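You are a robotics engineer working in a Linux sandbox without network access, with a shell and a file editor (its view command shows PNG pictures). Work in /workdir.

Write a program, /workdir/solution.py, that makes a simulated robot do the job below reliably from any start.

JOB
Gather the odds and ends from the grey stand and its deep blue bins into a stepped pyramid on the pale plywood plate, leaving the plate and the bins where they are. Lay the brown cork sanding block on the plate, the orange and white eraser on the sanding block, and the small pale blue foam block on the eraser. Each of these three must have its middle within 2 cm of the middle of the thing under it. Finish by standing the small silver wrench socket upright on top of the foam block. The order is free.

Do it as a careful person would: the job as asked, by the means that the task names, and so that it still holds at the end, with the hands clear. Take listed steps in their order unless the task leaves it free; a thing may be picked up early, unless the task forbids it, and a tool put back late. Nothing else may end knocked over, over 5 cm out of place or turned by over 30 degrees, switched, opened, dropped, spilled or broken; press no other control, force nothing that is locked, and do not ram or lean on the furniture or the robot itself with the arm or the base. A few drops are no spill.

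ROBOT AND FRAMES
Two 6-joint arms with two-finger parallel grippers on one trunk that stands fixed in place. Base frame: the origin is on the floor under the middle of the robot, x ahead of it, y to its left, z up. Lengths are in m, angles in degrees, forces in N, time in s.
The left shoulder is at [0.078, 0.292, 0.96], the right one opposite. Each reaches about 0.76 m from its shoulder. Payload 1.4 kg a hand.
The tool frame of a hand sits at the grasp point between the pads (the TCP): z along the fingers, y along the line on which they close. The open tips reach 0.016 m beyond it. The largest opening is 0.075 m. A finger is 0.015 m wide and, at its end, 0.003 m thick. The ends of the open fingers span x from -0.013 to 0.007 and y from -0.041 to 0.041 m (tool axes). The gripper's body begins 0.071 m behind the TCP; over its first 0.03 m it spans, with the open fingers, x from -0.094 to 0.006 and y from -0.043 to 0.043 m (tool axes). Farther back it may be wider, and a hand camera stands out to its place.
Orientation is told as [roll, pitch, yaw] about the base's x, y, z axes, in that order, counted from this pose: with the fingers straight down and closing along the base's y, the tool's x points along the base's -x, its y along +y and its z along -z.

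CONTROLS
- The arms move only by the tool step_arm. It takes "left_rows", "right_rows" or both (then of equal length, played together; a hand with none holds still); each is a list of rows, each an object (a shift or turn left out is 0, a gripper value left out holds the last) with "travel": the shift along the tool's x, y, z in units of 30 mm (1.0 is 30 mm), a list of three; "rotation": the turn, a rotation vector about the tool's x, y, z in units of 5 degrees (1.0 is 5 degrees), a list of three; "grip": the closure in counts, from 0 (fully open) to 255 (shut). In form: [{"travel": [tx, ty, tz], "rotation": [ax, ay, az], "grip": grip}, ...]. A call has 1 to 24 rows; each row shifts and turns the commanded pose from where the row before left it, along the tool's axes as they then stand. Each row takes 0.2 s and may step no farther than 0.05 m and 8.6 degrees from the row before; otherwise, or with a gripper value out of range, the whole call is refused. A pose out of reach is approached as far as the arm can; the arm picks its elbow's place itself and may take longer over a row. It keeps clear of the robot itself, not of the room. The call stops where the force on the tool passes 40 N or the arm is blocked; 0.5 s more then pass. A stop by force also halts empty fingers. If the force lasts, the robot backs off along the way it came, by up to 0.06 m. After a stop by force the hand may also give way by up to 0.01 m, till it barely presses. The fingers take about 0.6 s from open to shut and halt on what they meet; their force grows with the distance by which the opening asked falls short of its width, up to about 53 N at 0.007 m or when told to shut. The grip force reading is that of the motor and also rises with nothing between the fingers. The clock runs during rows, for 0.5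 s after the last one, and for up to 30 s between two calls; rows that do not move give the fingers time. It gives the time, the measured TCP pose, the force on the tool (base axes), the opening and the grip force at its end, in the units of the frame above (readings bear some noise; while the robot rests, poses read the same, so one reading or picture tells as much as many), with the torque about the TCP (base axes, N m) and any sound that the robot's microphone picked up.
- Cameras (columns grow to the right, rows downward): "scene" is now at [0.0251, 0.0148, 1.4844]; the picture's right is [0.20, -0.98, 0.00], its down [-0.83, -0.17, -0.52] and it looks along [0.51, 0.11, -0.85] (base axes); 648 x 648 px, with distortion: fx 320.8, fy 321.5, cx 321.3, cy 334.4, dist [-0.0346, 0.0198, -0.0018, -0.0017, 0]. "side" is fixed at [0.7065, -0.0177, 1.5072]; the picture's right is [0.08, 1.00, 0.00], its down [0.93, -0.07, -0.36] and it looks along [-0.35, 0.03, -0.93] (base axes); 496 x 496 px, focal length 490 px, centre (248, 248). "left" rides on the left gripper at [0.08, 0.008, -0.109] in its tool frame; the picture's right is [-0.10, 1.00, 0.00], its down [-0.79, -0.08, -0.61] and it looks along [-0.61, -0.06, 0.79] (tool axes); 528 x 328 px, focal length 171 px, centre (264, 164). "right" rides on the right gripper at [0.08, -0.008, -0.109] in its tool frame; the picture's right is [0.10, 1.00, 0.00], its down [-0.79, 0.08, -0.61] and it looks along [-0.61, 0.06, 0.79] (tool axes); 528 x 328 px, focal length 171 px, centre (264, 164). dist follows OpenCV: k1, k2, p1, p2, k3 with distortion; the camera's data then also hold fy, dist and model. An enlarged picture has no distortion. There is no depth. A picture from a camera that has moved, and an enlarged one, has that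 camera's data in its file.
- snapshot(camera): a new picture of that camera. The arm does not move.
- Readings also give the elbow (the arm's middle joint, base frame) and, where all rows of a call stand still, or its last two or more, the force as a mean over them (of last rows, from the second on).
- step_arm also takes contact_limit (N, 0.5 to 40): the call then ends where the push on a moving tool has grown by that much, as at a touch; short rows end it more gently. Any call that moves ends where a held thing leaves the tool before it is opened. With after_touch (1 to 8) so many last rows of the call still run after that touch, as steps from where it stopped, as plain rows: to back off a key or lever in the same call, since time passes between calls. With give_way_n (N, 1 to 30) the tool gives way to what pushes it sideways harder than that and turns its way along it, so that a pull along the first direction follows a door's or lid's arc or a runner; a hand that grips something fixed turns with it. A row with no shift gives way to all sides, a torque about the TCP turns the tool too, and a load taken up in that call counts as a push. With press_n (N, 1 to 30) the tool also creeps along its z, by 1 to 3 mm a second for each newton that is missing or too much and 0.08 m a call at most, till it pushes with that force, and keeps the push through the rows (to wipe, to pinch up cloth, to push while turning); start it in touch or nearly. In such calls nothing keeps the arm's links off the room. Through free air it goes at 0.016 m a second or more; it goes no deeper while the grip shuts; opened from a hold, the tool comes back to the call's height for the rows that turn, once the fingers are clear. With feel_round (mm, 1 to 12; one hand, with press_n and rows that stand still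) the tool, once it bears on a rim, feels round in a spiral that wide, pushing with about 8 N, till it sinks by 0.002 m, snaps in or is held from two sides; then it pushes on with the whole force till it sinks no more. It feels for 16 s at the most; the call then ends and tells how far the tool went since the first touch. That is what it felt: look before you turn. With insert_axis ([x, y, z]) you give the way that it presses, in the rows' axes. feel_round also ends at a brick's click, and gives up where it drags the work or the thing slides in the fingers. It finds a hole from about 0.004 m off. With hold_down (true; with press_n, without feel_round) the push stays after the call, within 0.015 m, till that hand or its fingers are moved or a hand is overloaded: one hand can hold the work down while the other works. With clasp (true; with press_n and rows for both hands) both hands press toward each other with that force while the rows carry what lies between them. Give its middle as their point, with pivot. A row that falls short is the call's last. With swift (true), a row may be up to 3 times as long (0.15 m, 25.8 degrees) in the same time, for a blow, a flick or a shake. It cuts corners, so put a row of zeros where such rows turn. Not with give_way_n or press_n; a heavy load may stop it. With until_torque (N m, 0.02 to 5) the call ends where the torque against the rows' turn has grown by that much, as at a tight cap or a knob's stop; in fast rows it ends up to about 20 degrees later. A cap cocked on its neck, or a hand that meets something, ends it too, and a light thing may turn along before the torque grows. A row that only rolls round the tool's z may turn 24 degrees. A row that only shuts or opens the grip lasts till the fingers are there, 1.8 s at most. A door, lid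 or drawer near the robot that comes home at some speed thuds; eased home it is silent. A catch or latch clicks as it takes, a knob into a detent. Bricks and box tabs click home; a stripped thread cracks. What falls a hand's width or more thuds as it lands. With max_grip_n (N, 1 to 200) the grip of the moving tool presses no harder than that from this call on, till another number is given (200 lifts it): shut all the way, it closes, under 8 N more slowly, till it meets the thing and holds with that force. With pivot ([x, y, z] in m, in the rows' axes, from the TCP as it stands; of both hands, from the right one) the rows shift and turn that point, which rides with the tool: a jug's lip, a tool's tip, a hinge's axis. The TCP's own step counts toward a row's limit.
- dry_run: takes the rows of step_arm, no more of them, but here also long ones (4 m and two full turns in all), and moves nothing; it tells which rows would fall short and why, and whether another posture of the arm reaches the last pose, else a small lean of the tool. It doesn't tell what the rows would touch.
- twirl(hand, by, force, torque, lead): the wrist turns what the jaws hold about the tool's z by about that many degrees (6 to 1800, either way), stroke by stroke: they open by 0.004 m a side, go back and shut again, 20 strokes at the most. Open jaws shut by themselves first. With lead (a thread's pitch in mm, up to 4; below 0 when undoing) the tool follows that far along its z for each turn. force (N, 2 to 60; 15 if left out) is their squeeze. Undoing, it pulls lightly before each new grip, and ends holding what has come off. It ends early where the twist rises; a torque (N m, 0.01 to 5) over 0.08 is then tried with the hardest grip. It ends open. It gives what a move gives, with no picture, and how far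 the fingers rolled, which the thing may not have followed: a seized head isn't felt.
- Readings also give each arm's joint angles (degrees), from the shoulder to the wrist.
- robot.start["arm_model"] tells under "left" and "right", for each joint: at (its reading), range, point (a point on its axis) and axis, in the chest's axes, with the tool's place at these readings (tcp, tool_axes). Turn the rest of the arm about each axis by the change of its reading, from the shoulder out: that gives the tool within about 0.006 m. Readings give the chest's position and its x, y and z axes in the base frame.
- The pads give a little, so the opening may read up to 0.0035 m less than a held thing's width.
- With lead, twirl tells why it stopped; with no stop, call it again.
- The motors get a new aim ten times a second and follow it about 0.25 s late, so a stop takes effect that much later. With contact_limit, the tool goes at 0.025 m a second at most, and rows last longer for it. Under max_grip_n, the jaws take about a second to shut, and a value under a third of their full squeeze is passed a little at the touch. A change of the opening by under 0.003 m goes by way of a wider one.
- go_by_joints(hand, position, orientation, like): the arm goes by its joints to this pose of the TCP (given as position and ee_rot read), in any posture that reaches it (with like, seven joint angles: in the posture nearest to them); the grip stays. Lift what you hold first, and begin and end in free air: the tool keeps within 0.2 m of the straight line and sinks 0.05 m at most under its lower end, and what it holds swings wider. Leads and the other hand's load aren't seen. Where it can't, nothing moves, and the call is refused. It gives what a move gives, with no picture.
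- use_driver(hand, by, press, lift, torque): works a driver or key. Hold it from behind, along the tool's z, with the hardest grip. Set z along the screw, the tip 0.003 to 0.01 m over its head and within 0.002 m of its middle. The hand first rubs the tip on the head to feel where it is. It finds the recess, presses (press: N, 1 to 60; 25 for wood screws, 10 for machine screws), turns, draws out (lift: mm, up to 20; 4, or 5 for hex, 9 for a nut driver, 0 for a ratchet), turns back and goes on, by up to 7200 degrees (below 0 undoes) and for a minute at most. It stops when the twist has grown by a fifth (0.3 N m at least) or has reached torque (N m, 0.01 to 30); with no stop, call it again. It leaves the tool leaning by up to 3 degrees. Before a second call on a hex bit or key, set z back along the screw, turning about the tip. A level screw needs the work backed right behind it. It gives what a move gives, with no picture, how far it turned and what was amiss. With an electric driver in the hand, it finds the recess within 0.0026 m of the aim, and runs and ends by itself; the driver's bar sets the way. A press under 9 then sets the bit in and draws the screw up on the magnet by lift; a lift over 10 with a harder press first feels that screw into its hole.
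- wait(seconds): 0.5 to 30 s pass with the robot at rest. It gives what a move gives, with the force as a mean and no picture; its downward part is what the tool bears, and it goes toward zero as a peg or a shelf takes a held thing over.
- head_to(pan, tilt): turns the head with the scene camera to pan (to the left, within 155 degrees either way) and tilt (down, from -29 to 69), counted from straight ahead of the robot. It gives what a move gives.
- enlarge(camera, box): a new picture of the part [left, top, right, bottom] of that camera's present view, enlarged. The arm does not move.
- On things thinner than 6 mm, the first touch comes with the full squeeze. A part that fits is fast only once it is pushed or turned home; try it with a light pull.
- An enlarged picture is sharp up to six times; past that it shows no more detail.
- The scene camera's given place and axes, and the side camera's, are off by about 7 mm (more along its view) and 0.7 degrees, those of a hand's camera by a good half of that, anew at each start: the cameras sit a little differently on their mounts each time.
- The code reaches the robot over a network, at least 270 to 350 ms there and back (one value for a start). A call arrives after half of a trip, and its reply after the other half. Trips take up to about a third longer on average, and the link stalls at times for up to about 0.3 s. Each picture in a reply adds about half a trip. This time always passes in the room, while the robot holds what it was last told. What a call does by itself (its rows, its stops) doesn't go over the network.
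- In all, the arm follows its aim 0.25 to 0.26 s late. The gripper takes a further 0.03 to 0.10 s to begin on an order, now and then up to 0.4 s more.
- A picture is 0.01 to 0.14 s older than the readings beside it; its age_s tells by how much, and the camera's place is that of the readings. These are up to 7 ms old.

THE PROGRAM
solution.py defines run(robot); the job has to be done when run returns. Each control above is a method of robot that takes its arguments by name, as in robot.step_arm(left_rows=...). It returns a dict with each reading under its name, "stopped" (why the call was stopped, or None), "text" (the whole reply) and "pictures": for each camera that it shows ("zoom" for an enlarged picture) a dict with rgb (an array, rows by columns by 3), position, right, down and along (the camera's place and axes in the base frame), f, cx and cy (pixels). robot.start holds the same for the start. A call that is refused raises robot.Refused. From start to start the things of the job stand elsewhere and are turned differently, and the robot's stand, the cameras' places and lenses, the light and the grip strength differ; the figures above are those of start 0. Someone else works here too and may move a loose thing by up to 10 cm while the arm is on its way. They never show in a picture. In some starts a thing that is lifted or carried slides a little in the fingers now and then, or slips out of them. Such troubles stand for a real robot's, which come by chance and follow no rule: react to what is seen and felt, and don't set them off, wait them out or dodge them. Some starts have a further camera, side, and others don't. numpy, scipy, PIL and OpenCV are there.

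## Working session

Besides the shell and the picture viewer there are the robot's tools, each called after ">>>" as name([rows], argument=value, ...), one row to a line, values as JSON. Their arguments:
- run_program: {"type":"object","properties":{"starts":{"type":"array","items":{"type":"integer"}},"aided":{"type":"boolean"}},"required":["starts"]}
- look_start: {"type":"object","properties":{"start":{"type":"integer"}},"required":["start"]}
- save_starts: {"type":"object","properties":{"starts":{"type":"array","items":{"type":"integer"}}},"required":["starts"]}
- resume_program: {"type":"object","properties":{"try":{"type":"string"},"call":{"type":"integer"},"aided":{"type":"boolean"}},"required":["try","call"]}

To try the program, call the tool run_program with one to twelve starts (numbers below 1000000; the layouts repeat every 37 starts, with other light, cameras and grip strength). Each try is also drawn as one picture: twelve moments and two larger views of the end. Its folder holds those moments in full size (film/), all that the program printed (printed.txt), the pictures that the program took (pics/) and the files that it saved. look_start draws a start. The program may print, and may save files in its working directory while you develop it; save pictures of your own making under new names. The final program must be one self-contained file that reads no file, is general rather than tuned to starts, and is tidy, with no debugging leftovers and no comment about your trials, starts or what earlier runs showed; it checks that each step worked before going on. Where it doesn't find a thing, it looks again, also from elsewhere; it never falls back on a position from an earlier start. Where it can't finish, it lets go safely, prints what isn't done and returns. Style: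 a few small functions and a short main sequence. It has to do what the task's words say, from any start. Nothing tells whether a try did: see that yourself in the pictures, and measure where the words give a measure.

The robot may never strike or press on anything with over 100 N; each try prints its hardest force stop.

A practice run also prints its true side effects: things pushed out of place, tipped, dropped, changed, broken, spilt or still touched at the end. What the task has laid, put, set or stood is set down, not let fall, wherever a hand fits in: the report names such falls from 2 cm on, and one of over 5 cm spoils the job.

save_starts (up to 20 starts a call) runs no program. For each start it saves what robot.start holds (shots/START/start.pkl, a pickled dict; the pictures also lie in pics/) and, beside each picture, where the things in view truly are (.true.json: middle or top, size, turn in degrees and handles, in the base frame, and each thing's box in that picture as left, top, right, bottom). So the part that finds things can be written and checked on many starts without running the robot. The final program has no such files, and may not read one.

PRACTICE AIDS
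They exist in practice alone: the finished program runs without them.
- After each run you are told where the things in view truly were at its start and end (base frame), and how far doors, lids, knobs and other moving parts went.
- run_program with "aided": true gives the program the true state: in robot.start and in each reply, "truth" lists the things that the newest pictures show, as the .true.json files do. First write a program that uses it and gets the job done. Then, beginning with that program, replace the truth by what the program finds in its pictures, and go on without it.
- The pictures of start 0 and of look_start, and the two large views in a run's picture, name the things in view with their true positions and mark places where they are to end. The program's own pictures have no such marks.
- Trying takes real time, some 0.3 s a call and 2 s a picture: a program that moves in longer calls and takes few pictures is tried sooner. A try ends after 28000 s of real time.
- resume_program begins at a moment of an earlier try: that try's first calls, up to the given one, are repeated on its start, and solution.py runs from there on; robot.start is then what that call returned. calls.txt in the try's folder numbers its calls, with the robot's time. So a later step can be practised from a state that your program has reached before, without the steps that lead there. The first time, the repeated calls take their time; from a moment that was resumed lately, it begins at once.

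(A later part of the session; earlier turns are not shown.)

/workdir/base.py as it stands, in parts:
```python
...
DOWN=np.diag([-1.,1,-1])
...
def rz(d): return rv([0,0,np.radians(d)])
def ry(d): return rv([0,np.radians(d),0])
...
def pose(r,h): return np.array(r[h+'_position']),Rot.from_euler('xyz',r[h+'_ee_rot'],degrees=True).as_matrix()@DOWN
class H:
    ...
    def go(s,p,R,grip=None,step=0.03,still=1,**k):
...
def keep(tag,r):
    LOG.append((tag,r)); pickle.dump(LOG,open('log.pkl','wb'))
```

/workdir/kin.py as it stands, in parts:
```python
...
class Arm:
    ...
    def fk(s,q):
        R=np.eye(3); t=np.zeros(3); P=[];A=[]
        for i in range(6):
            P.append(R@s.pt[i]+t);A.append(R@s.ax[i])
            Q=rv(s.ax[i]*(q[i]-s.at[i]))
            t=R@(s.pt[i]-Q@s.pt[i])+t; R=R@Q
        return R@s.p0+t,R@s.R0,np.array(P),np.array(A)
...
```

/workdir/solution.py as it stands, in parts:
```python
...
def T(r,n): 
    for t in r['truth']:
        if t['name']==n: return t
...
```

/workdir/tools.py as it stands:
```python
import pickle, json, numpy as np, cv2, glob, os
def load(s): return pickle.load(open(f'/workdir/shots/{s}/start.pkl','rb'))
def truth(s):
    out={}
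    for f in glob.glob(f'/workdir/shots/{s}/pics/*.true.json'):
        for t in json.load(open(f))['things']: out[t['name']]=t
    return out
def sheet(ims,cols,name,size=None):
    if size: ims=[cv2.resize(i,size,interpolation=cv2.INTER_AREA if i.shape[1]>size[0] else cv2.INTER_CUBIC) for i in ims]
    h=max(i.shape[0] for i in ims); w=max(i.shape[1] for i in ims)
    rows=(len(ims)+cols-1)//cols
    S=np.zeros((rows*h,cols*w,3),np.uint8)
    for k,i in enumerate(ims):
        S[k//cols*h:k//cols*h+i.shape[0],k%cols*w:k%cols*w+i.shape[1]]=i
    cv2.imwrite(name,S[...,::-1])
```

View /workdir/pics/a.png

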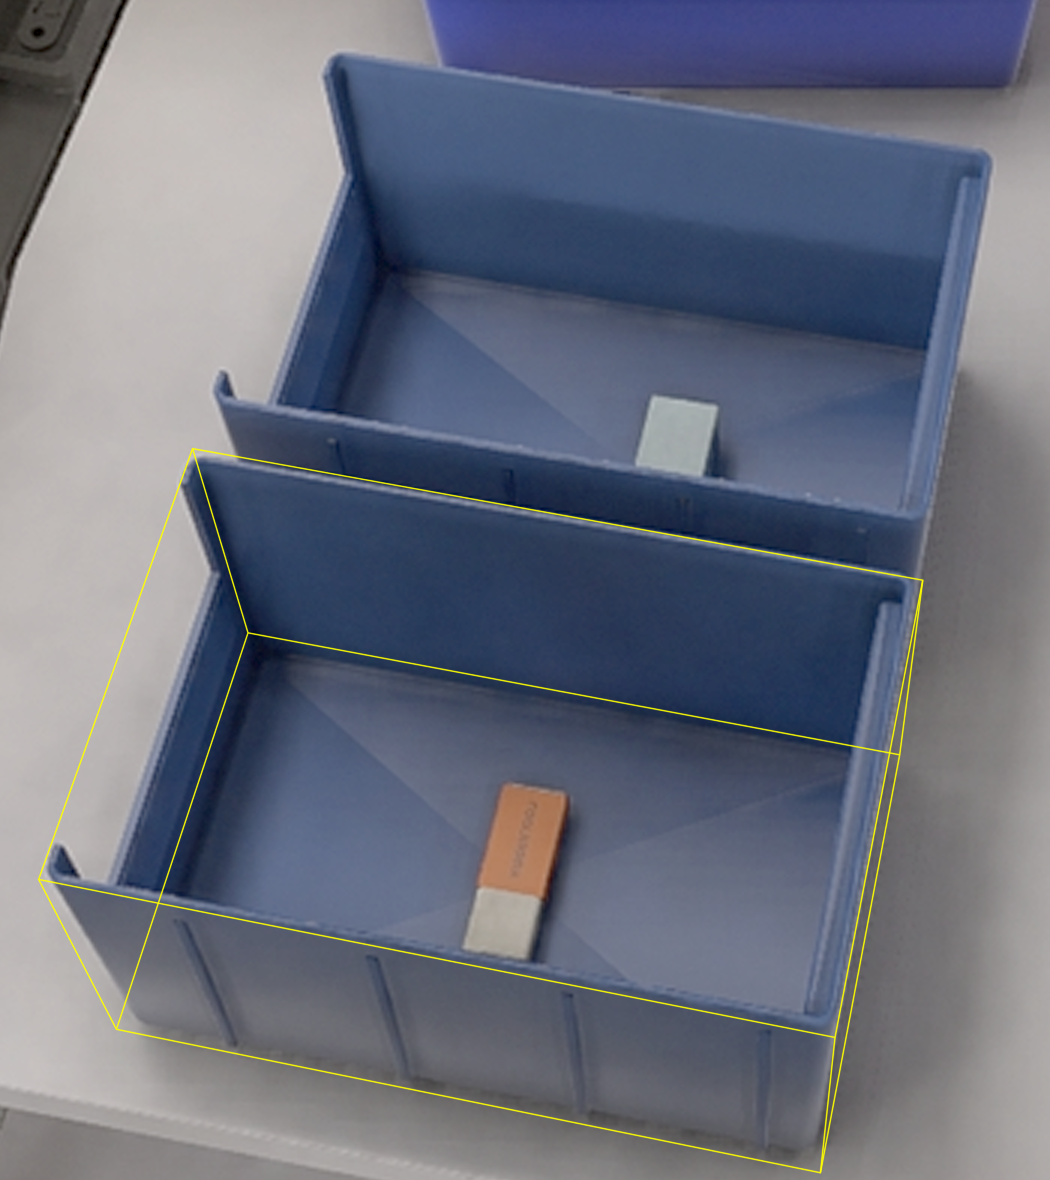

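View /workdir/pics/b.png

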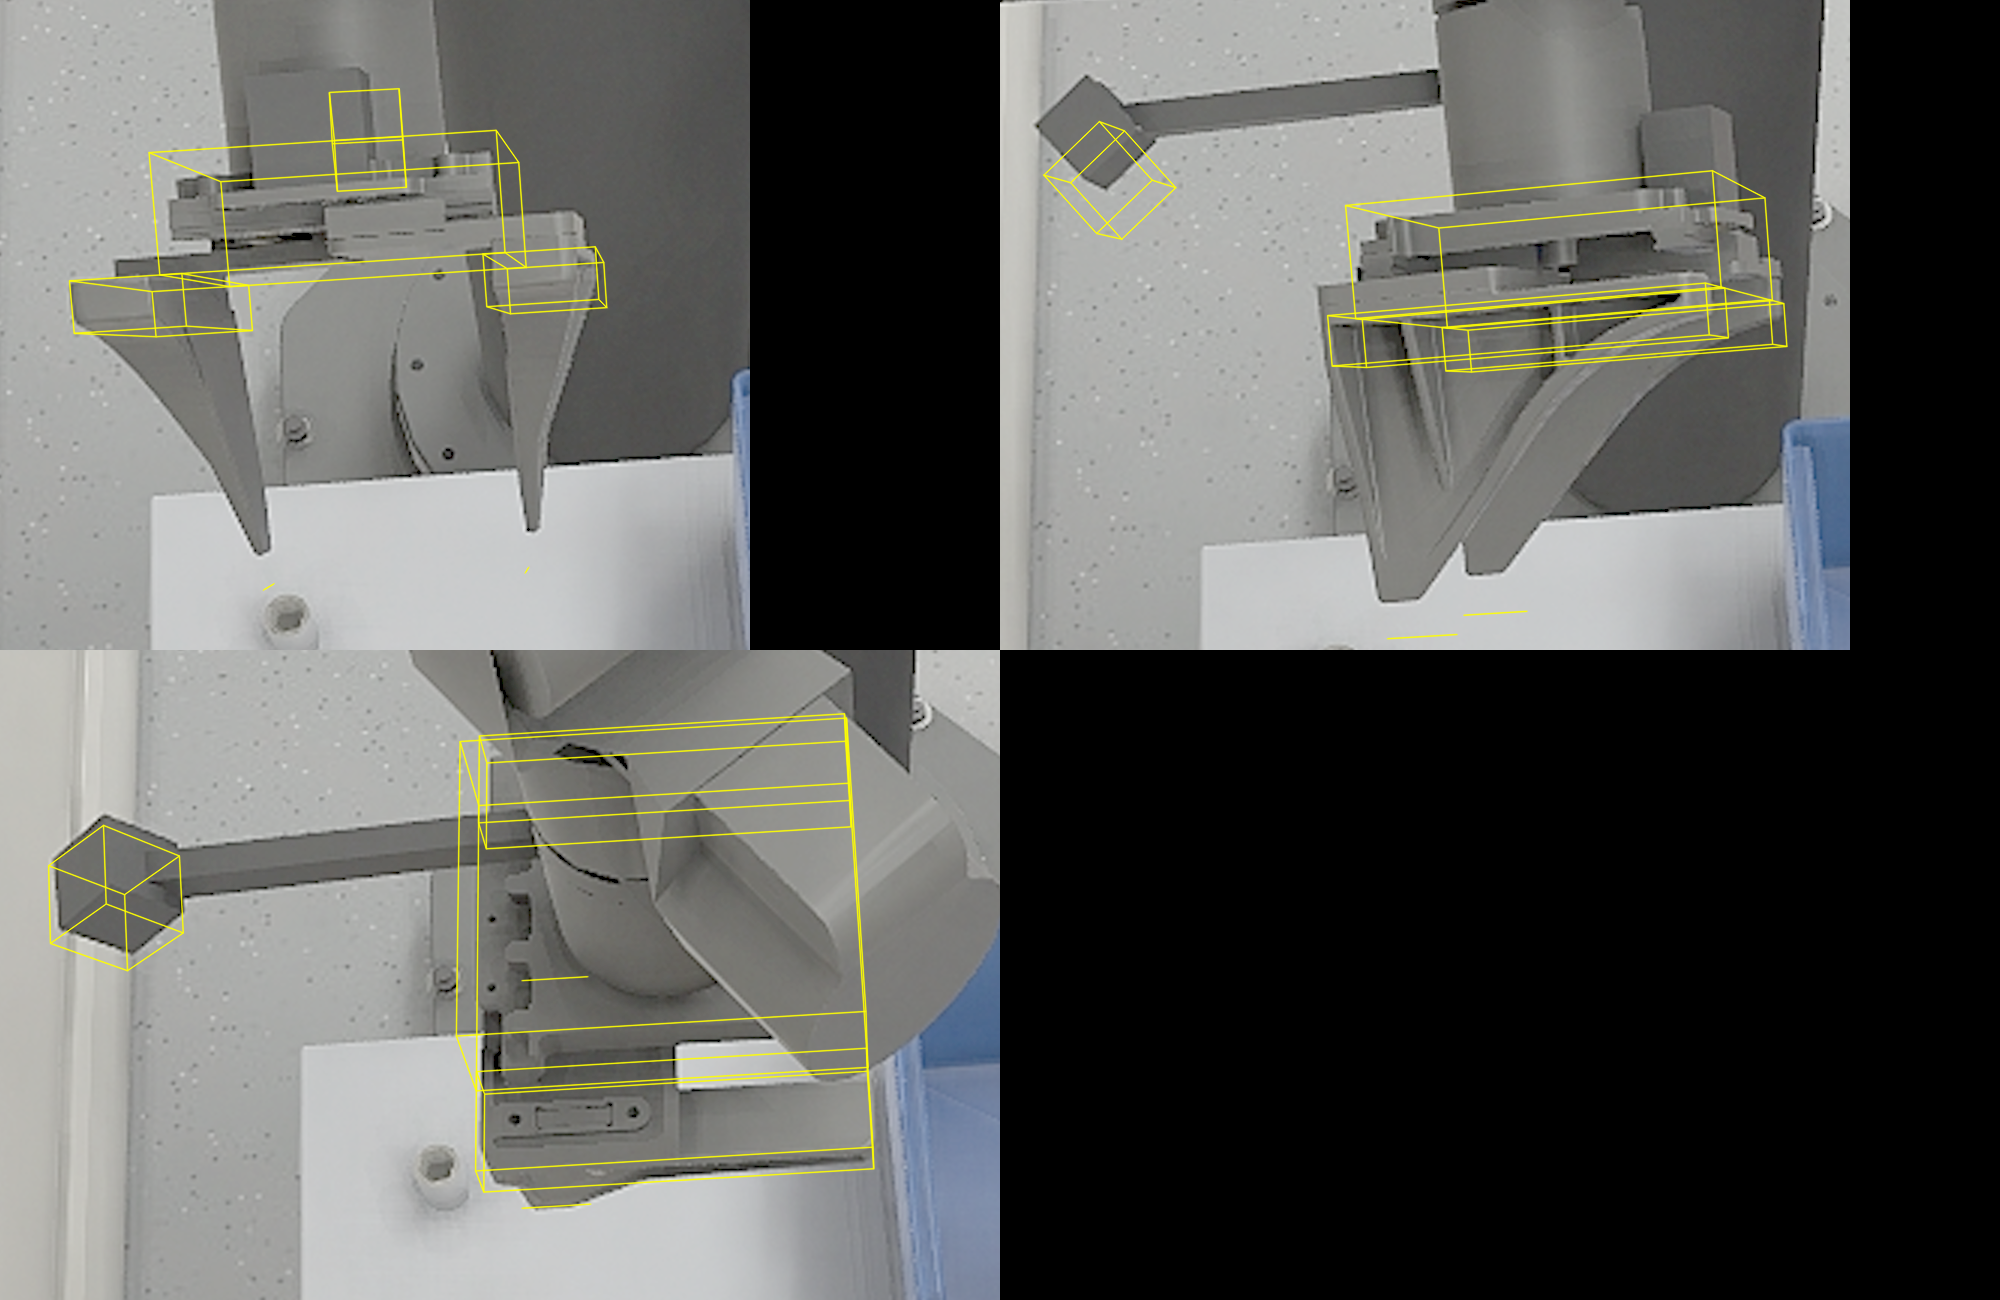

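```bash
cd /workdir; cat > plan0.py <<'E'
from tools import *; from kin import *
class A2(Arm):
    def __init__(s,start,hand):
        super().__init__(start,hand)
        P,A=s.pt,s.ax
        s.base=np.r_[P[0][:2],P[1][2]]; s.off=np.linalg.norm((P[1]-P[0])[:2])
        s.l1=np.linalg.norm(P[2]-P[1]); s.l2=np.linalg.norm(P[3]-P[2])
        W=P[4]+A[4]*((P[5]-P[4])@A[4]); s.l3=np.linalg.norm(W-P[3]); s.W=s.R0.T@(W-s.p0)
        s.zero=0; s.sign=np.ones(6)
        g,_=s.geo(s.p0[None],s.R0[None])
        for i in range(6):
            q=s.at.copy(); q[i]+=0.05; p,R,_,_=s.fk(q); s.sign[i]=np.sign(s.geo(p[None],R[None])[0][0,i]-g[0,i])
        s.zero=s.at-s.sign*g[0]
    def geo(s,p,R):
        W=p+R@s.W-s.base; a1=np.arctan2(W[:,1],W[:,0])
        u=np.c_[np.cos(a1),np.sin(a1),0*a1]; n=np.c_[-np.sin(a1),np.cos(a1),0*a1]
        z=R[:,:,2]; zu=(z*u).sum(1); zn=(z*n).sum(1); el=np.arctan2(z[:,2],zu)
        r=np.hypot(W[:,0],W[:,1])-s.off-s.l3*np.cos(el); h=W[:,2]-s.l3*np.sin(el); D=np.hypot(r,h)
        bend=np.arccos(np.clip((D**2-s.l1**2-s.l2**2)/(2*s.l1*s.l2),-1,1))
        a2=np.arctan2(h,r)+np.arctan2(s.l2*np.sin(bend),s.l1+s.l2*np.cos(bend))
        a5v=np.cross(n,z)
        a6=np.arctan2((a5v*R[:,:,1]).sum(1),(a5v*R[:,:,0]).sum(1))
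        return np.c_[a1,a2,bend,el-(a2-bend),np.arcsin(zn),a6],s.l1+s.l2-D
    def solve(s,p,R):
        g,slack=s.geo(p,R); q=s.zero+s.sign*g
        return q,slack,np.minimum(q-s.lim[:,0],s.lim[:,1]-q).min(1)
def line(a,b,d=0.005):
    a,b=np.array(a,float),np.array(b,float); return np.linspace(a,b,int(np.linalg.norm(b-a)/d)+2)
def hand_points(w,side):
    L=[(0.016,-.010,.003,.003),(0,-.021,.004,.007),(-.02,-.035,.005,.012),(-.04,-.055,.006,.018),(-.06,-.094,.007,.026),(-.075,-.094,.007,.026)]
    P=[]
    for s in (1,-1):
        for a,b in zip(L,L[1:]):
            for k in (1,2):
                P.append(line([a[k],s*(w/2+a[3]),a[0]],[b[k],s*(w/2+b[3]),b[0]]))
        P.append(line([-.094,s*(w/2+.026),-.06],[.007,s*(w/2+.026),-.06]))
        P.append(line([-.094,s*.043,-.095],[.006,s*.043,-.095]))
        P.append([[x,s*w/2,.016] for x in (-.01,.003)])
        P.append(line([-.044,s*.031,-.095],[-.044,s*.031,-.2]))
    for x in (-.094,.007):
        P.append(line([x,-w/2-.026,-.065],[x,w/2+.026,-.065]))
    P.append(line([-.09,0,-.09],[-.09,0,-.125]))
    for dy in (-.006,.006): P.append(line([-.014,dy,-.113],[.08,side*.008+dy,-.113]))
    P.append([[.087+dx,side*.008+dy,-.118+dz] for dy in(-.011,.011) for dx,dz in ((.0145,.002),(-.0145,-.002),(-.002,.0145),(.002,-.0145))])
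    return np.vstack(P)
def bin_boxes(c,yaw):
    B=[([-.075,-.1175,0],[-.072,.1175,.125]),([.072,-.1175,0],[.075,.1175,.125]),([-.075,-.1175,0],[.075,-.1145,.125]),([-.075,-.1175,.11],[.075,-.107,.125]),([-.075,.1145,0],[.075,.1175,.0625])]
    R=rz(yaw+180); o=np.r_[c[:2],0.6]
    return [(o+R@((np.array(a)+b)/2),R,(np.array(b)-a)/2) for a,b in B]
def clear(p,R,pts,boxes):
    X=(p[:,None]+np.einsum('nij,kj->nki',R,pts)).astype(np.float32); out=np.full(len(p),1.)
    for c,Q,h in boxes:
        d=np.abs((X-c.astype(np.float32))@Q.astype(np.float32))-h.astype(np.float32)
        out=np.minimum(out,(np.linalg.norm(np.maximum(d,0),axis=2)+np.minimum(d.max(2),0)).min(1))
    return out
if __name__=='__main__':
  np.set_printoptions(precision=3,suppress=True,linewidth=200)
  a=A2(load(0),'left'); print(a.l1,a.l2,a.l3,a.W,a.off,a.sign,np.degrees(a.zero))
  q=np.radians([-20,60,120,10,120,-70]); p,R,_,_=a.fk(q); print(np.degrees(a.solve(p[None],R[None])[0]))
  import itertools
  for s in [0,1,2,7,9,11,17,25,32,36]:
    d=load(s);T=truth(s)
    boxes=sum([bin_boxes(np.array(T[n]['centre']),T[n]['yaw']) for n in ('tubing bin','spares bin')],[])
    for n in ['eraser','foam offcut']:
        t=T[n]; res=[]
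        for h in ['left','right']:
            a=A2(d,h)
            for k in range(4):
                wd=t['size'][1] if k%2==0 else t['size'][0]; ln=t['size'][0] if k%2==0 else t['size'][1]
                w=min(.075,wd+.014)
                G=np.array(list(itertools.product([-10,0,10],range(-30,31,3),range(-18,19,3),np.linspace(-1,1,5)*(ln/2-.006),[-.003,0,.003])))
                Y=Rot.from_euler('z',(t['yaw']+180+90*k+G[:,0])[:,None],degrees=True).as_matrix()
                R=Y@Rot.from_euler('XY',np.c_[G[:,2],-G[:,1]],degrees=True).as_matrix()@DOWN
                tip=np.array(t['centre'])+np.einsum('nij,nj->ni',Y,np.c_[G[:,3],G[:,4],0*G[:,3]]); tip[:,2]=.604+max(.003,t['size'][2]-.013)+np.abs(np.sin(np.radians(G[:,2])))*w/4
                p=tip-R@np.array([-.003,0,.014])
                q,sl,m=a.solve(p,R); ok=(sl>0.002)&(m>0.03)
                if ok.any():
                    c=clear(p[ok],R[ok],hand_points(w,1 if h=='left' else -1),boxes); sc=np.minimum(c,.012)-1e-4*np.abs(G[ok][:,[0,2]]).sum(1)-2e-5*np.abs(G[ok,1]); i=sc.argmax()
                    if c[i]>-0.001: res.append(f'{h[0]}{k} c={c[i]*1000:.1f} {G[ok][i]}')
        print(s,n[:4],' | '.join(res))
E
time python3 plan0.py
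```

```text
0.2639911022164345 0.25221028807608303 0.0740068551569089 [-0.044  0.    -0.166] 0.01998499596957674 [-1. -1.  1. -1.  1.  1.] [ -0.024  89.976  13.786 -13.769  89.997  -0.006]
[[-19.994  60.    119.994  10.01  120.    -69.991]]
0 eras l0 c=6.6 [ 0.     3.     0.    -0.025 -0.003] | l1 c=8.5 [ 0.     0.     0.    -0.005  0.   ] | l3 c=8.5 [ 0.     0.     0.    -0.005  0.   ] | r0 c=5.8 [ 0.     0.    12.    -0.025 -0.003] | r1 c=0.7 [ 0.    18.     0.    -0.005 -0.003] | r2 c=-0.8 [  0.    -18.      0.      0.025  -0.003]
0 foam l0 c=3.2 [ 0.     9.     3.    -0.012 -0.003] | l1 c=13.1 [ 0.    -3.     0.     0.003 -0.003] | l3 c=12.2 [ 0.     6.     0.    -0.007 -0.003]
1 eras l0 c=6.6 [ 0.     3.     0.    -0.025 -0.003] | l1 c=8.5 [ 0.     0.     0.    -0.005  0.   ] | l3 c=8.5 [ 0.     0.     0.    -0.005  0.   ] | r2 c=-0.8 [  0.    -30.    -15.      0.025   0.   ]
1 foam l0 c=0.7 [ 0.    21.     0.     0.006 -0.003] | l1 c=12.1 [ 0.    -3.    -6.     0.003 -0.003] | l3 c=13.3 [ 0.    15.     6.    -0.007  0.003]
2 eras l0 c=6.6 [ 0.     3.     0.    -0.025 -0.003] | l1 c=8.5 [ 0.     0.     0.    -0.005  0.   ] | l3 c=8.5 [ 0.     0.     0.    -0.005  0.   ] | r0 c=3.5 [-10.      0.     15.     -0.025  -0.003] | r1 c=0.6 [ 0. 24.  0.  0.  0.] | r2 c=-0.5 [-10.      0.     -6.      0.025   0.   ]
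2 foam l0 c=0.7 [ 0.    21.     0.     0.006 -0.003] | l1 c=12.7 [ 0.    -3.    -3.     0.003  0.003] | l3 c=12.7 [ 0.    18.     3.    -0.007 -0.003]
7 eras l0 c=1.3 [ 0.    12.     0.    -0.025 -0.003] | r0 c=6.6 [ 0.     3.     0.    -0.025 -0.003] | r1 c=6.9 [ 0.     0.    -3.    -0.005 -0.003] | r2 c=6.0 [ 0.     0.     0.    -0.025  0.003]
7 foam r0 c=2.6 [ 0.     9.     3.    -0.012 -0.003] | r1 c=3.2 [ 0.     9.    -6.    -0.007  0.   ] | r2 c=-0.2 [ 0.    -9.     0.     0.012 -0.003]
9 eras l0 c=6.6 [ 0.     3.     0.    -0.025 -0.003] | l1 c=8.5 [ 0.     0.     0.    -0.005  0.   ] | l3 c=8.5 [ 0.     0.     0.    -0.005  0.   ]
9 foam l0 c=0.7 [ 0.    21.     0.     0.006 -0.003] | l1 c=12.1 [ 0.    -3.    -6.     0.003 -0.003] | l3 c=14.1 [ 0.     9.     6.    -0.007  0.003]
11 eras l0 c=6.6 [ 0.     3.     0.    -0.025 -0.003] | l1 c=8.5 [ 0.     0.     0.    -0.005  0.   ] | l3 c=8.5 [ 0.     0.     0.    -0.005  0.   ] | r0 c=0.9 [ 0.    15.     9.    -0.025 -0.003] | r1 c=0.5 [ 0.    30.     0.     0.    -0.003] | r2 c=-0.5 [-10.    -27.     -3.      0.013   0.003]
11 foam l0 c=0.7 [ 0.    21.    -3.     0.006 -0.003] | l1 c=11.8 [  0.    -24.     -9.     -0.007  -0.003] | l3 c=10.8 [10.    24.     6.     0.007  0.003]
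17 eras l0 c=6.6 [ 0.     3.     0.    -0.025 -0.003] | l1 c=8.5 [ 0.     0.     0.    -0.005  0.   ] | l3 c=8.5 [ 0.     0.     0.    -0.005  0.   ] | r0 c=0.9 [ 0.    15.    15.    -0.025 -0.003] | r1 c=0.5 [ 0. 30. -3.  0.  0.] | r2 c=0.2 [  0.    -27.     -9.      0.     -0.003]
17 foam l0 c=3.2 [ 0.     9.     3.    -0.012 -0.003] | l1 c=13.1 [ 0.    -3.     0.     0.003 -0.003] | l3 c=12.2 [ 0.     6.     0.    -0.007 -0.003]
25 eras l0 c=1.3 [ 0.    12.     0.    -0.025 -0.003] | l1 c=-0.9 [ 0.     9.    -9.     0.     0.003] | r0 c=6.6 [ 0.     3.     0.    -0.025 -0.003] | r1 c=4.4 [ 0.    12.     0.     0.005  0.003] | r2 c=6.0 [ 0.     0.     0.    -0.025 -0.003]
25 foam r0 c=1.3 [ 0.     9.     9.    -0.012 -0.003] | r1 c=0.7 [ 0.    24.     0.     0.007 -0.003] | r2 c=-0.2 [ 0.    -9.     0.     0.012  0.   ]
32 eras l0 c=6.6 [ 0.     3.     0.    -0.025 -0.003] | l1 c=8.5 [ 0.     0.     0.    -0.002  0.   ] | l3 c=8.5 [ 0.     0.     0.    -0.005  0.   ] | r0 c=6.6 [ 0.     3.     0.    -0.025 -0.003] | r1 c=4.4 [ 0.    12.     0.     0.005 -0.003] | r2 c=-0.2 [-10.     -9.      0.     -0.013  -0.003]
32 foam l0 c=2.0 [ 0.     9.    -6.    -0.012 -0.003] | l1 c=13.1 [ 0.    -3.     0.     0.003 -0.003] | l3 c=18.5 [ 0.    18.     0.    -0.007 -0.003] | r0 c=0.3 [ 0.    24.    18.    -0.012 -0.003] | r3 c=-0.6 [ 10.    -30.     18.      0.      0.003]
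36 eras l0 c=6.6 [ 0.     3.     0.    -0.025 -0.003] | l1 c=8.5 [ 0.     0.     0.    -0.005  0.   ] | l3 c=8.5 [ 0.     0.     0.    -0.005  0.   ] | r0 c=0.9 [ 0.    15.    18.    -0.025 -0.003] | r1 c=-0.7 [  0.     27.    -12.     -0.005   0.   ] | r2 c=-0.8 [  0.    -30.     -3.      0.025   0.003]
36 foam l0 c=2.0 [ 0.     9.    -6.    -0.012  0.   ] | l1 c=12.7 [ 0.    -3.    -3.     0.003 -0.003] | l3 c=13.2 [ 0.     9.     3.    -0.007 -0.003]
real	2m47.369s
user	2m33.722s
sys	0m13.705s
```

```bash
cd /workdir; (cat base.py; sed -n '/^class Arm/,$p' kin.py; sed -n '/^class A2/,/^def line/p' plan0.py | head -n -1) > base2.py
cat >> base2.py <<'E'
def T(r,n): 
    for t in r['truth']:
        if t['name']==n: return t
class HJ(H):
    def __init__(s,robot,h):
        super().__init__(robot,h); s.a=A2(robot.start,h)
    def ok(s,p,R):
        q,sl,m=s.a.solve(np.array(p)[None],R[None]); return sl[0]>0.002 and m[0]>0.03
    def jgo(s,p,R,grip=None):
        q0=s.a.solve(s.p[None],s.R[None])[0][0]; q1=s.a.solve(np.array(p)[None],R[None])[0][0]
        n=2
        while True:
            P=[(s.p,s.R)]+[s.a.fk(q0+(q1-q0)*k/n)[:2] for k in range(1,n)]+[(np.array(p),R)]
            rows=[dict(travel=list(a[1].T@(b[0]-a[0])/0.03),rotation=list(np.degrees(Rot.from_matrix(a[1].T@b[1]).as_rotvec())/5)) for a,b in zip(P,P[1:])]
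            if max(np.linalg.norm(r['travel']) for r in rows)<1.3 and max(np.linalg.norm(r['rotation']) for r in rows)<1.6: break
            n+=1
        if grip is not None: rows[0]['grip']=grip
        rows+=[{}]
        for i in range(0,len(rows),24): s.r=s.robot.step_arm(**{s.h+'_rows':rows[i:i+24]})
        s.p,s.R=np.array(p),R
        pm,Rm=pose(s.r,s.h); print(s.h,'jgo',s.p,(pm-s.p)*1000,s.r['stopped'])
        return s.r
E
cat base2.py > solution.py; cat >> solution.py <<'E'
def run(robot):
    t0=time.time()
    A={h:HJ(robot,h) for h in ('left','right')}
    keep('start',robot.start)
    def park(h):
        a=A[h]; a.go(np.r_[a.p[:2],max(a.p[2],0.93)],a.R); a.jgo([0.34,0.3 if h=='left' else -0.3,1.08],ry(-40)@DOWN)
    park('left');park('right')
    r=robot.snapshot(camera='scene'); keep('scene',r); p=r['pictures']['scene']
    TT={t['name']:t for t in r['truth']}
    X=np.array([TT[n]['centre'] for n in ['sanding block','plywood hatch blank','wrench socket','tubing bin','spares bin']])
    c=(X-p['position'])@np.array([p['right'],p['down'],p['along']]).T; uv=c[:,:2]/c[:,2:]*p['f']+[p['cx'],p['cy']]
    m=(uv.max(0)+uv.min(0))/2
    keep('zoom',robot.enlarge(camera='scene',box=[int(m[0]-125),int(m[1]-115),int(m[0]+105),int(m[1]+115)]))
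    keep('zoom_s',robot.enlarge(camera='scene',box=[int(uv[2,0]-54),int(uv[2,1]-54),int(uv[2,0]+54),int(uv[2,1]+54)]))
    rng=np.random.default_rng(int(TT['sanding block']['centre'][0]*1000))
    for h in A:
        a=A[h]
        for n in ['plywood hatch blank','sanding block','wrench socket','eraser','foam offcut','plywood hatch blank','wrench socket']:
            c=np.array(TT[n]['centre'])
            for k in range(300):
                R=rz(rng.uniform(-140,140))@ry(-rng.uniform(-10,45 if n=='sanding block' else 20))@DOWN
                z=0.78 if n in('eraser','foam offcut') else 0.70
                p=np.r_[c[:2]+rng.uniform(-.02,.02,2),z]
                pts=p+np.array([[.1,0,-.116],[-.09,.06,-.06],[-.09,-.06,-.06],[0,.06,-.06],[0,-.06,-.06]])@R.T
                if a.ok(p,R) and a.ok(p+[0,0,.12],R) and pts[:,2].min()>0.735 and pts[:,1].max()<0.39 and (pts[:,1].min()>-0.31 or TT['tubing bin']['yaw']==135): break
            else: continue
            a.jgo(p+[0,0,.12],R); a.go(p,R)
            keep('hand',(h,n,a.r,robot.snapshot(camera=h)))
            a.go(p+[0,0,.12],R,still=0)
        park(h)
    print('real',time.time()-t0)
E
```

```text
(no output)
```

>>> run_program(starts=[1,2,7,9,10,13], aided=true)

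```text
start 1: the program crashed; ended at 9 s after 5 calls; force stops 0; side effects: none; picture: runs/005_start1/film.png
truly, at the start (base frame, m): sanding block middle [0.639, -0.024, 0.615], turned 180.0 degrees; plywood hatch blank middle [0.49, -0.001, 0.606], turned -93.0 degrees; eraser middle [0.437, 0.227, 0.61], turned 180.0 degrees; foam offcut middle [0.607, 0.207, 0.615], turned 180.0 degrees; wrench socket middle [0.585, -0.169, 0.614], turned 32.0 degrees; tubing bin middle [0.437, 0.227, 0.662], turned 180.0 degrees; spares bin middle [0.607, 0.227, 0.662], turned 180.0 degrees; maroon dust sheet middle [0.347, 0.501, 0.67], its own corners [[0.671, 0.532, 0.372], [0.042, 0.516, 0.382], [0.008, 0.474, 0.484], [0.666, 0.474, 0.492]], 7% lying open
truly, at the end (base frame, m): sanding block middle [0.639, -0.024, 0.615], turned 180.0 degrees; plywood hatch blank middle [0.49, -0.001, 0.606], turned -93.0 degrees; eraser middle [0.437, 0.227, 0.61], turned 180.0 degrees; foam offcut middle [0.607, 0.207, 0.615], turned 180.0 degrees; wrench socket middle [0.585, -0.169, 0.614], turned 32.0 degrees; tubing bin middle [0.437, 0.227, 0.662], turned 180.0 degrees
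left cmd [0.4287 0.2655 0.93  ] err mm [-1.8 -0.2 -5.3] rot [0.1 0.9 0. ] F [-1.1, 0.3, -2.1] q [5.0, 32.5, 0.0, 75.3, 72.5, 90.4, 4.7] None 1.6 []
left jgo [0.34 0.3  1.08] [-1.6 -2.   1.1] None
right cmd [ 0.3649 -0.1511  0.93  ] err mm [-1.2 -0.5 -4.7] rot [-0.3  0.9  0. ] F [-2.3, -0.3, -2.3] q [23.0, 24.7, 0.0, 87.0, 68.8, 89.6, 22.8] None 5.4 []
right jgo [ 0.34 -0.3   1.08] [-0.2  0.   0.7] None
Traceback (most recent call last):
  File "solution.py", line 114, in run
    X=np.array([TT[n]['centre'] for n in ['sanding block','plywood hatch blank','wrench socket','tubing bin','spares bin']])
                ~~^^^
KeyError: 'spares bin'

start 2: the program crashed; ended at 9 s after 5 calls; force stops 0; side effects: none; picture: runs/005_start2/film.png
truly, at the start (base frame, m): sanding block middle [0.672, -0.116, 0.615], turned 180.0 degrees; plywood hatch blank middle [0.491, -0.07, 0.606], turned 180.0 degrees; eraser middle [0.417, 0.15, 0.61], turned 180.0 degrees; foam offcut middle [0.587, 0.13, 0.615], turned 180.0 degrees; wrench socket middle [0.473, -0.144, 0.614], turned 142.0 degrees; tubing bin middle [0.417, 0.15, 0.662], turned 180.0 degrees; spares bin middle [0.587, 0.15, 0.662], turned 180.0 degrees; maroon dust sheet middle [0.296, 0.452, 0.67], its own corners [[0.617, 0.488, 0.369], [-0.013, 0.471, 0.393], [-0.036, 0.441, 0.467], [0.619, 0.422, 0.493]], 8% lying open
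truly, at the end (base frame, m): sanding block middle [0.672, -0.116, 0.615], turned 180.0 degrees; plywood hatch blank middle [0.491, -0.07, 0.606], turned 180.0 degrees; eraser middle [0.417, 0.15, 0.61], turned 180.0 degrees; foam offcut middle [0.587, 0.13, 0.615], turned 180.0 degrees; wrench socket middle [0.473, -0.144, 0.614], turned 142.0 degrees; maroon dust sheet middle [0.296, 0.452, 0.67], its own corners [[0.617, 0.488, 0.369], [-0.013, 0.471, 0.393], [-0.037, 0.442, 0.467], [0.619, 0.422, 0.493]], 8% lying open
left cmd [0.403  0.1605 0.93  ] err mm [-2.   1.8 -5.9] rot [0.4 0.8 0. ] F [0.1, 1.3, -2.2] q [19.8, 31.4, 0.0, 77.2, 71.4, 90.3, 19.7] None 1.7 []
left jgo [0.34 0.3  1.08] [0.5 0.2 2.6] None
right cmd [ 0.4257 -0.1776  0.93  ] err mm [-0.7  0.1 -7.9] rot [-0.3  1.2  0.1] F [-0.2, 0.1, -2.0] q [16.6, 37.5, 0.0, 68.1, 75.8, 89.7, 16.5] None 5.8 []
right jgo [ 0.34 -0.3   1.08] [1.4 1.  2.2] None
Traceback (most recent call last):
  File "solution.py", line 114, in run
    X=np.array([TT[n]['centre'] for n in ['sanding block','plywood hatch blank','wrench socket','tubing bin','spares bin']])
                ~~^^^
KeyError: 'tubing bin'

start 7: the program crashed; ended at 9 s after 5 calls; force stops 0; side effects: none; picture: runs/005_start7/film.png
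truly, at the start (base frame, m): sanding block middle [0.506, -0.472, 0.615], turned 135.0 degrees; plywood hatch blank middle [0.375, -0.268, 0.606], turned 121.0 degrees; eraser middle [0.489, -0.058, 0.61], turned 135.0 degrees; foam offcut middle [0.595, -0.192, 0.615], turned 135.0 degrees; wrench socket middle [0.309, -0.322, 0.614], turned -137.0 degrees; tubing bin middle [0.489, -0.058, 0.662], turned 135.0 degrees; spares bin middle [0.61, -0.178, 0.662], turned 135.0 degrees
truly, at the end (base frame, m): sanding block middle [0.506, -0.472, 0.615], turned 135.0 degrees; plywood hatch blank middle [0.375, -0.268, 0.606], turned 121.0 degrees; eraser middle [0.489, -0.058, 0.61], turned 135.0 degrees; foam offcut middle [0.595, -0.192, 0.615], turned 135.0 degrees; wrench socket middle [0.309, -0.322, 0.614], turned -137.0 degrees
left cmd [ 0.2691 -0.0508  0.93  ] err mm [-1.2  1.4 -4.5] rot [0.5 0.4 0. ] F [-2.4, 3.3, -3.3] q [54.3, 36.9, 0.0, 67.9, 75.1, 90.2, 54.0] None 1.1 []
left jgo [0.34 0.3  1.08] [-1.  -0.4  0. ] None
right cmd [ 0.2829 -0.3989  0.93  ] err mm [-1.   1.  -3.5] rot [ 0.3  0.6 -0. ] F [-0.1, 0.2, -2.1] q [-20.5, 4.9, 0.0, 111.9, 64.4, 89.5, -20.4] None 6.3 []
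right jgo [ 0.34 -0.3   1.08] [-0.7 -2.3 -4.2] None
Traceback (most recent call last):
  File "solution.py", line 114, in run
    X=np.array([TT[n]['centre'] for n in ['sanding block','plywood hatch blank','wrench socket','tubing bin','spares bin']])
                ~~^^^
KeyError: 'tubing bin'

start 9: the program crashed; ended at 8 s after 5 calls; force stops 0; side effects: none; picture: runs/005_start9/film.png
truly, at the start (base frame, m): sanding block middle [0.687, 0.093, 0.615], turned 180.0 degrees; plywood hatch blank middle [0.388, 0.068, 0.606], turned 106.0 degrees; eraser middle [0.437, 0.305, 0.61], turned 180.0 degrees; foam offcut middle [0.607, 0.285, 0.615], turned 180.0 degrees; wrench socket middle [0.534, 0.009, 0.614], turned -35.0 degrees; tubing bin middle [0.437, 0.305, 0.662], turned 180.0 degrees; maroon dust sheet middle [0.347, 0.501, 0.67], its own corners [[0.671, 0.532, 0.372], [0.042, 0.516, 0.382], [0.008, 0.474, 0.484], [0.666, 0.474, 0.492]], 7% lying open; spares bin middle [0.607, 0.305, 0.662], turned 180.0 degrees
truly, at the end (base frame, m): sanding block middle [0.687, 0.093, 0.615], turned 180.0 degrees; plywood hatch blank middle [0.388, 0.068, 0.606], turned 106.0 degrees; eraser middle [0.437, 0.305, 0.61], turned 180.0 degrees; foam offcut middle [0.607, 0.285, 0.615], turned 180.0 degrees; wrench socket middle [0.534, 0.009, 0.614], turned -35.0 degrees
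left cmd [0.3503 0.3228 0.93  ] err mm [-2.3  0.3 -4.1] rot [0.  0.8 0.1] F [0.1, -0.2, -1.6] q [-3.8, 15.0, 0.0, 100.0, 65.7, 90.3, -4.3] None 1.4 []
left jgo [0.34 0.3  1.08] [-1.3  1.1  1.5] None
right cmd [ 0.325  -0.0703  0.93  ] err mm [-0.9 -0.5 -7.2] rot [-0.6  0.8  0.1] F [0.2, -0.2, -2.1] q [36.4, 26.1, 0.0, 85.5, 68.9, 89.4, 36.1] None 4.9 []
right jgo [ 0.34 -0.3   1.08] [ 0.9  0.4 -0.5] None
Traceback (most recent call last):
  File "solution.py", line 114, in run
    X=np.array([TT[n]['centre'] for n in ['sanding block','plywood hatch blank','wrench socket','tubing bin','spares bin']])
                ~~^^^
KeyError: 'tubing bin'

start 10: the program crashed; ended at 8 s after 5 calls; force stops 0; side effects: none; picture: runs/005_start10/film.png
truly, at the start (base frame, m): sanding block middle [0.609, 0.027, 0.615], turned 180.0 degrees; plywood hatch blank middle [0.458, 0.102, 0.606], turned -109.0 degrees; eraser middle [0.437, 0.327, 0.61], turned 180.0 degrees; foam offcut middle [0.607, 0.307, 0.615], turned 180.0 degrees; wrench socket middle [0.5, -0.08, 0.614], turned 92.0 degrees; tubing bin middle [0.437, 0.327, 0.662], turned 180.0 degrees; maroon dust sheet middle [0.347, 0.501, 0.67], its own corners [[0.671, 0.532, 0.372], [0.042, 0.516, 0.382], [0.008, 0.474, 0.484], [0.666, 0.474, 0.492]], 7% lying open; spares bin middle [0.607, 0.327, 0.662], turned 180.0 degrees
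truly, at the end (base frame, m): sanding block middle [0.609, 0.027, 0.615], turned 180.0 degrees; plywood hatch blank middle [0.458, 0.102, 0.606], turned -109.0 degrees; eraser middle [0.437, 0.327, 0.61], turned 180.0 degrees; foam offcut middle [0.607, 0.307, 0.615], turned 180.0 degrees; wrench socket middle [0.5, -0.08, 0.614], turned 92.0 degrees; tubing bin middle [0.437, 0.327, 0.662], turned 180.0 degrees
left cmd [0.3658 0.3044 0.93  ] err mm [-3.9  0.2 -5.4] rot [0.  0.9 0. ] F [0.7, -0.8, -3.0] q [-0.5, 17.6, 0.0, 96.9, 65.9, 90.3, -1.2] None 1.5 []
left jgo [0.34 0.3  1.08] [-0.9  0.1  2.3] None
right cmd [ 0.3301 -0.0498  0.93  ] err mm [-1.3 -1.7 -5.7] rot [-0.5  0.7  0. ] F [1.9, 1.9, -0.2] q [38.3, 29.3, 0.0, 80.4, 70.5, 89.6, 38.2] None 4.8 []
right jgo [ 0.34 -0.3   1.08] [ 0.5  1.9 -0.3] None
Traceback (most recent call last):
  File "solution.py", line 114, in run
    X=np.array([TT[n]['centre'] for n in ['sanding block','plywood hatch blank','wrench socket','tubing bin','spares bin']])
                ~~^^^
KeyError: 'spares bin'

start 13: the program crashed; ended at 8 s after 5 calls; force stops 0; side effects: none; picture: runs/005_start13/film.png
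truly, at the start (base frame, m): sanding block middle [0.561, -0.043, 0.615], turned 180.0 degrees; plywood hatch blank middle [0.49, 0.05, 0.606], turned -177.0 degrees; eraser middle [0.387, 0.236, 0.61], turned 180.0 degrees; foam offcut middle [0.557, 0.216, 0.615], turned 180.0 degrees; wrench socket middle [0.33, -0.06, 0.614], turned -170.0 degrees; tubing bin middle [0.387, 0.236, 0.662], turned 180.0 degrees; maroon dust sheet middle [0.297, 0.501, 0.67], its own corners [[0.621, 0.532, 0.372], [-0.008, 0.516, 0.382], [-0.042, 0.474, 0.484], [0.616, 0.474, 0.492]], 7% lying open; spares bin middle [0.557, 0.236, 0.662], turned 180.0 degrees
truly, at the end (base frame, m): sanding block middle [0.561, -0.043, 0.615], turned 180.0 degrees; plywood hatch blank middle [0.49, 0.05, 0.606], turned -177.0 degrees; eraser middle [0.387, 0.236, 0.61], turned 180.0 degrees; foam offcut middle [0.557, 0.216, 0.615], turned 180.0 degrees; wrench socket middle [0.33, -0.06, 0.614], turned -170.0 degrees; tubing bin middle [0.387, 0.236, 0.662], turned 180.0 degrees
left cmd [0.3144 0.2403 0.93  ] err mm [-2.5  0.5 -2.4] rot [ 0.1  0.7 -0. ] F [0.9, 0.9, -1.9] q [11.5, 8.2, 0.0, 107.9, 64.5, 90.3, 11.5] None 1.1 []
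left jgo [0.34 0.3  1.08] [-4.1  0.  -4.3] None
right cmd [ 0.3816 -0.0952  0.93  ] err mm [-1.2 -0.8 -5.8] rot [-0.4  0.8  0.1] F [-0.6, -0.4, -1.6] q [29.1, 34.4, 0.0, 72.6, 73.8, 89.6, 28.8] None 5.0 []
right jgo [ 0.34 -0.3   1.08] [-0.3 -0.2  0.2] None
Traceback (most recent call last):
  File "solution.py", line 114, in run
    X=np.array([TT[n]['centre'] for n in ['sanding block','plywood hatch blank','wrench socket','tubing bin','spares bin']])
                ~~^^^
KeyError: 'spares bin'
```

```bash
cd /workdir; ls runs; tail -qn1 runs/00[5-9]*/printed.txt
```

```text
003_start0
004_start0
005_start1
005_start10
005_start13
005_start2
005_start7
005_start9
KeyError: 'spares bin'
KeyError: 'spares bin'
KeyError: 'spares bin'
KeyError: 'tubing bin'
KeyError: 'tubing bin'
KeyError: 'tubing bin'
```

```bash
cd /workdir; sed -i "s/'wrench socket','tubing bin','spares bin'\]\])/'wrench socket','eraser','foam offcut']])/; s/TT={t\['name'\]:t for t in r\['truth'\]}/TT={t['name']:t for t in robot.start['truth']+r['truth']}/; s/TT\['tubing bin'\]\['yaw'\]==135/TT['eraser']['yaw']==135/" solution.py
sed -i "s/^        print(s.h,'cmd'.*$//; s/pm,Rm=pose(s.r,s.h); print(s.h,'jgo'.*$/if s.r['stopped']: print(s.r['stopped'])/" solution.py; grep -n "TT" solution.py | head; python3 -c "import ast;ast.parse(open('solution.py').read())"
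```

```text
113:    TT={t['name']:t for t in robot.start['truth']+r['truth']}
114:    X=np.array([TT[n]['centre'] for n in ['sanding block','plywood hatch blank','wrench socket','eraser','foam offcut']])
119:    rng=np.random.default_rng(int(TT['sanding block']['centre'][0]*1000))
123:            c=np.array(TT[n]['centre'])
129:                if a.ok(p,R) and a.ok(p+[0,0,.12],R) and pts[:,2].min()>0.735 and pts[:,1].max()<0.39 and (pts[:,1].min()>-0.31 or TT['eraser']['yaw']==135): break
```

>>> run_program(starts=[1,2,7,10,13], aided=true)

```text
start 1: the program ran to its end; ended at 87 s after 44 calls; force stops 0; side effects: none; picture: runs/006_start1/film.png
truly, at the start (base frame, m): sanding block middle [0.639, -0.024, 0.615], turned 180.0 degrees; plywood hatch blank middle [0.49, -0.001, 0.606], turned -93.0 degrees; eraser middle [0.437, 0.227, 0.61], turned 180.0 degrees; foam offcut middle [0.607, 0.207, 0.615], turned 180.0 degrees; wrench socket middle [0.585, -0.169, 0.614], turned 32.0 degrees; tubing bin middle [0.437, 0.227, 0.662], turned 180.0 degrees; spares bin middle [0.607, 0.227, 0.662], turned 180.0 degrees; maroon dust sheet middle [0.347, 0.501, 0.67], its own corners [[0.671, 0.532, 0.372], [0.042, 0.516, 0.382], [0.008, 0.474, 0.484], [0.666, 0.474, 0.492]], 7% lying open
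truly, at the end (base frame, m): sanding block middle [0.639, -0.024, 0.615], turned 180.0 degrees; plywood hatch blank middle [0.49, -0.001, 0.606], turned -93.0 degrees; eraser middle [0.437, 0.227, 0.61], turned 180.0 degrees; foam offcut middle [0.607, 0.207, 0.615], turned 180.0 degrees; wrench socket middle [0.585, -0.169, 0.614], turned 32.0 degrees; tubing bin middle [0.437, 0.227, 0.662], turned 180.0 degrees; maroon dust sheet middle [0.347, 0.501, 0.67], its own corners [[0.671, 0.532, 0.372], [0.042, 0.516, 0.382], [0.008, 0.474, 0.484], [0.666, 0.474, 0.492]], 7% lying open
real 150.2597713470459

start 2: the program ran to its end; ended at 79 s after 43 calls; force stops 0; side effects: none; picture: runs/006_start2/film.png
truly, at the start (base frame, m): sanding block middle [0.672, -0.116, 0.615], turned 180.0 degrees; plywood hatch blank middle [0.491, -0.07, 0.606], turned 180.0 degrees; eraser middle [0.417, 0.15, 0.61], turned 180.0 degrees; foam offcut middle [0.587, 0.13, 0.615], turned 180.0 degrees; wrench socket middle [0.473, -0.144, 0.614], turned 142.0 degrees; tubing bin middle [0.417, 0.15, 0.662], turned 180.0 degrees; spares bin middle [0.587, 0.15, 0.662], turned 180.0 degrees; maroon dust sheet middle [0.296, 0.452, 0.67], its own corners [[0.617, 0.488, 0.369], [-0.013, 0.471, 0.393], [-0.036, 0.441, 0.467], [0.619, 0.422, 0.493]], 8% lying open
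truly, at the end (base frame, m): sanding block middle [0.672, -0.116, 0.615], turned 180.0 degrees; plywood hatch blank middle [0.491, -0.07, 0.606], turned 180.0 degrees; eraser middle [0.417, 0.15, 0.61], turned 180.0 degrees; foam offcut middle [0.587, 0.13, 0.615], turned 180.0 degrees; wrench socket middle [0.473, -0.144, 0.614], turned 142.0 degrees; maroon dust sheet middle [0.296, 0.452, 0.67], its own corners [[0.617, 0.488, 0.369], [-0.013, 0.471, 0.393], [-0.037, 0.442, 0.467], [0.619, 0.422, 0.493]], 8% lying open; tubing bin middle [0.417, 0.15, 0.662], turned 180.0 degrees
real 368.83093667030334

start 7: the program ran to its end; ended at 68 s after 39 calls; force stops 0; side effects: none; picture: runs/006_start7/film.png
truly, at the start (base frame, m): sanding block middle [0.506, -0.472, 0.615], turned 135.0 degrees; plywood hatch blank middle [0.375, -0.268, 0.606], turned 121.0 degrees; eraser middle [0.489, -0.058, 0.61], turned 135.0 degrees; foam offcut middle [0.595, -0.192, 0.615], turned 135.0 degrees; wrench socket middle [0.309, -0.322, 0.614], turned -137.0 degrees; tubing bin middle [0.489, -0.058, 0.662], turned 135.0 degrees; spares bin middle [0.61, -0.178, 0.662], turned 135.0 degrees
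truly, at the end (base frame, m): sanding block middle [0.506, -0.472, 0.615], turned 135.0 degrees; plywood hatch blank middle [0.375, -0.268, 0.606], turned 121.0 degrees; eraser middle [0.489, -0.058, 0.61], turned 135.0 degrees; foam offcut middle [0.595, -0.192, 0.615], turned 135.0 degrees; wrench socket middle [0.309, -0.322, 0.614], turned -137.0 degrees
real 119.38752603530884

start 10: the program ran to its end; ended at 77 s after 43 calls; force stops 0; side effects: none; picture: runs/006_start10/film.png
truly, at the start (base frame, m): sanding block middle [0.609, 0.027, 0.615], turned 180.0 degrees; plywood hatch blank middle [0.458, 0.102, 0.606], turned -109.0 degrees; eraser middle [0.437, 0.327, 0.61], turned 180.0 degrees; foam offcut middle [0.607, 0.307, 0.615], turned 180.0 degrees; wrench socket middle [0.5, -0.08, 0.614], turned 92.0 degrees; tubing bin middle [0.437, 0.327, 0.662], turned 180.0 degrees; maroon dust sheet middle [0.347, 0.501, 0.67], its own corners [[0.671, 0.532, 0.372], [0.042, 0.516, 0.382], [0.008, 0.474, 0.484], [0.666, 0.474, 0.492]], 7% lying open; spares bin middle [0.607, 0.327, 0.662], turned 180.0 degrees
truly, at the end (base frame, m): sanding block middle [0.609, 0.027, 0.615], turned 180.0 degrees; plywood hatch blank middle [0.458, 0.102, 0.606], turned -109.0 degrees; eraser middle [0.437, 0.327, 0.61], turned 180.0 degrees; foam offcut middle [0.607, 0.307, 0.615], turned 180.0 degrees; wrench socket middle [0.5, -0.08, 0.614], turned 92.0 degrees; tubing bin middle [0.437, 0.327, 0.662], turned 180.0 degrees
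real 125.20570015907288

start 13: the program ran to its end; ended at 112 s after 60 calls; force stops 0; side effects: none; picture: runs/006_start13/film.png
truly, at the start (base frame, m): sanding block middle [0.561, -0.043, 0.615], turned 180.0 degrees; plywood hatch blank middle [0.49, 0.05, 0.606], turned -177.0 degrees; eraser middle [0.387, 0.236, 0.61], turned 180.0 degrees; foam offcut middle [0.557, 0.216, 0.615], turned 180.0 degrees; wrench socket middle [0.33, -0.06, 0.614], turned -170.0 degrees; tubing bin middle [0.387, 0.236, 0.662], turned 180.0 degrees; maroon dust sheet middle [0.297, 0.501, 0.67], its own corners [[0.621, 0.532, 0.372], [-0.008, 0.516, 0.382], [-0.042, 0.474, 0.484], [0.616, 0.474, 0.492]], 7% lying open; spares bin middle [0.557, 0.236, 0.662], turned 180.0 degrees
truly, at the end (base frame, m): sanding block middle [0.561, -0.043, 0.615], turned 180.0 degrees; plywood hatch blank middle [0.49, 0.05, 0.606], turned -177.0 degrees; eraser middle [0.387, 0.236, 0.61], turned 180.0 degrees; foam offcut middle [0.557, 0.216, 0.615], turned 180.0 degrees; wrench socket middle [0.33, -0.06, 0.614], turned -170.0 degrees; tubing bin middle [0.387, 0.236, 0.662], turned 180.0 degrees
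real 192.38753056526184
```

```bash
cd /workdir; ls runs
```

```text
003_start0
004_start0
005_start1
005_start10
005_start13
005_start2
005_start7
005_start9
006_start1
006_start10
006_start13
006_start2
006_start7
```

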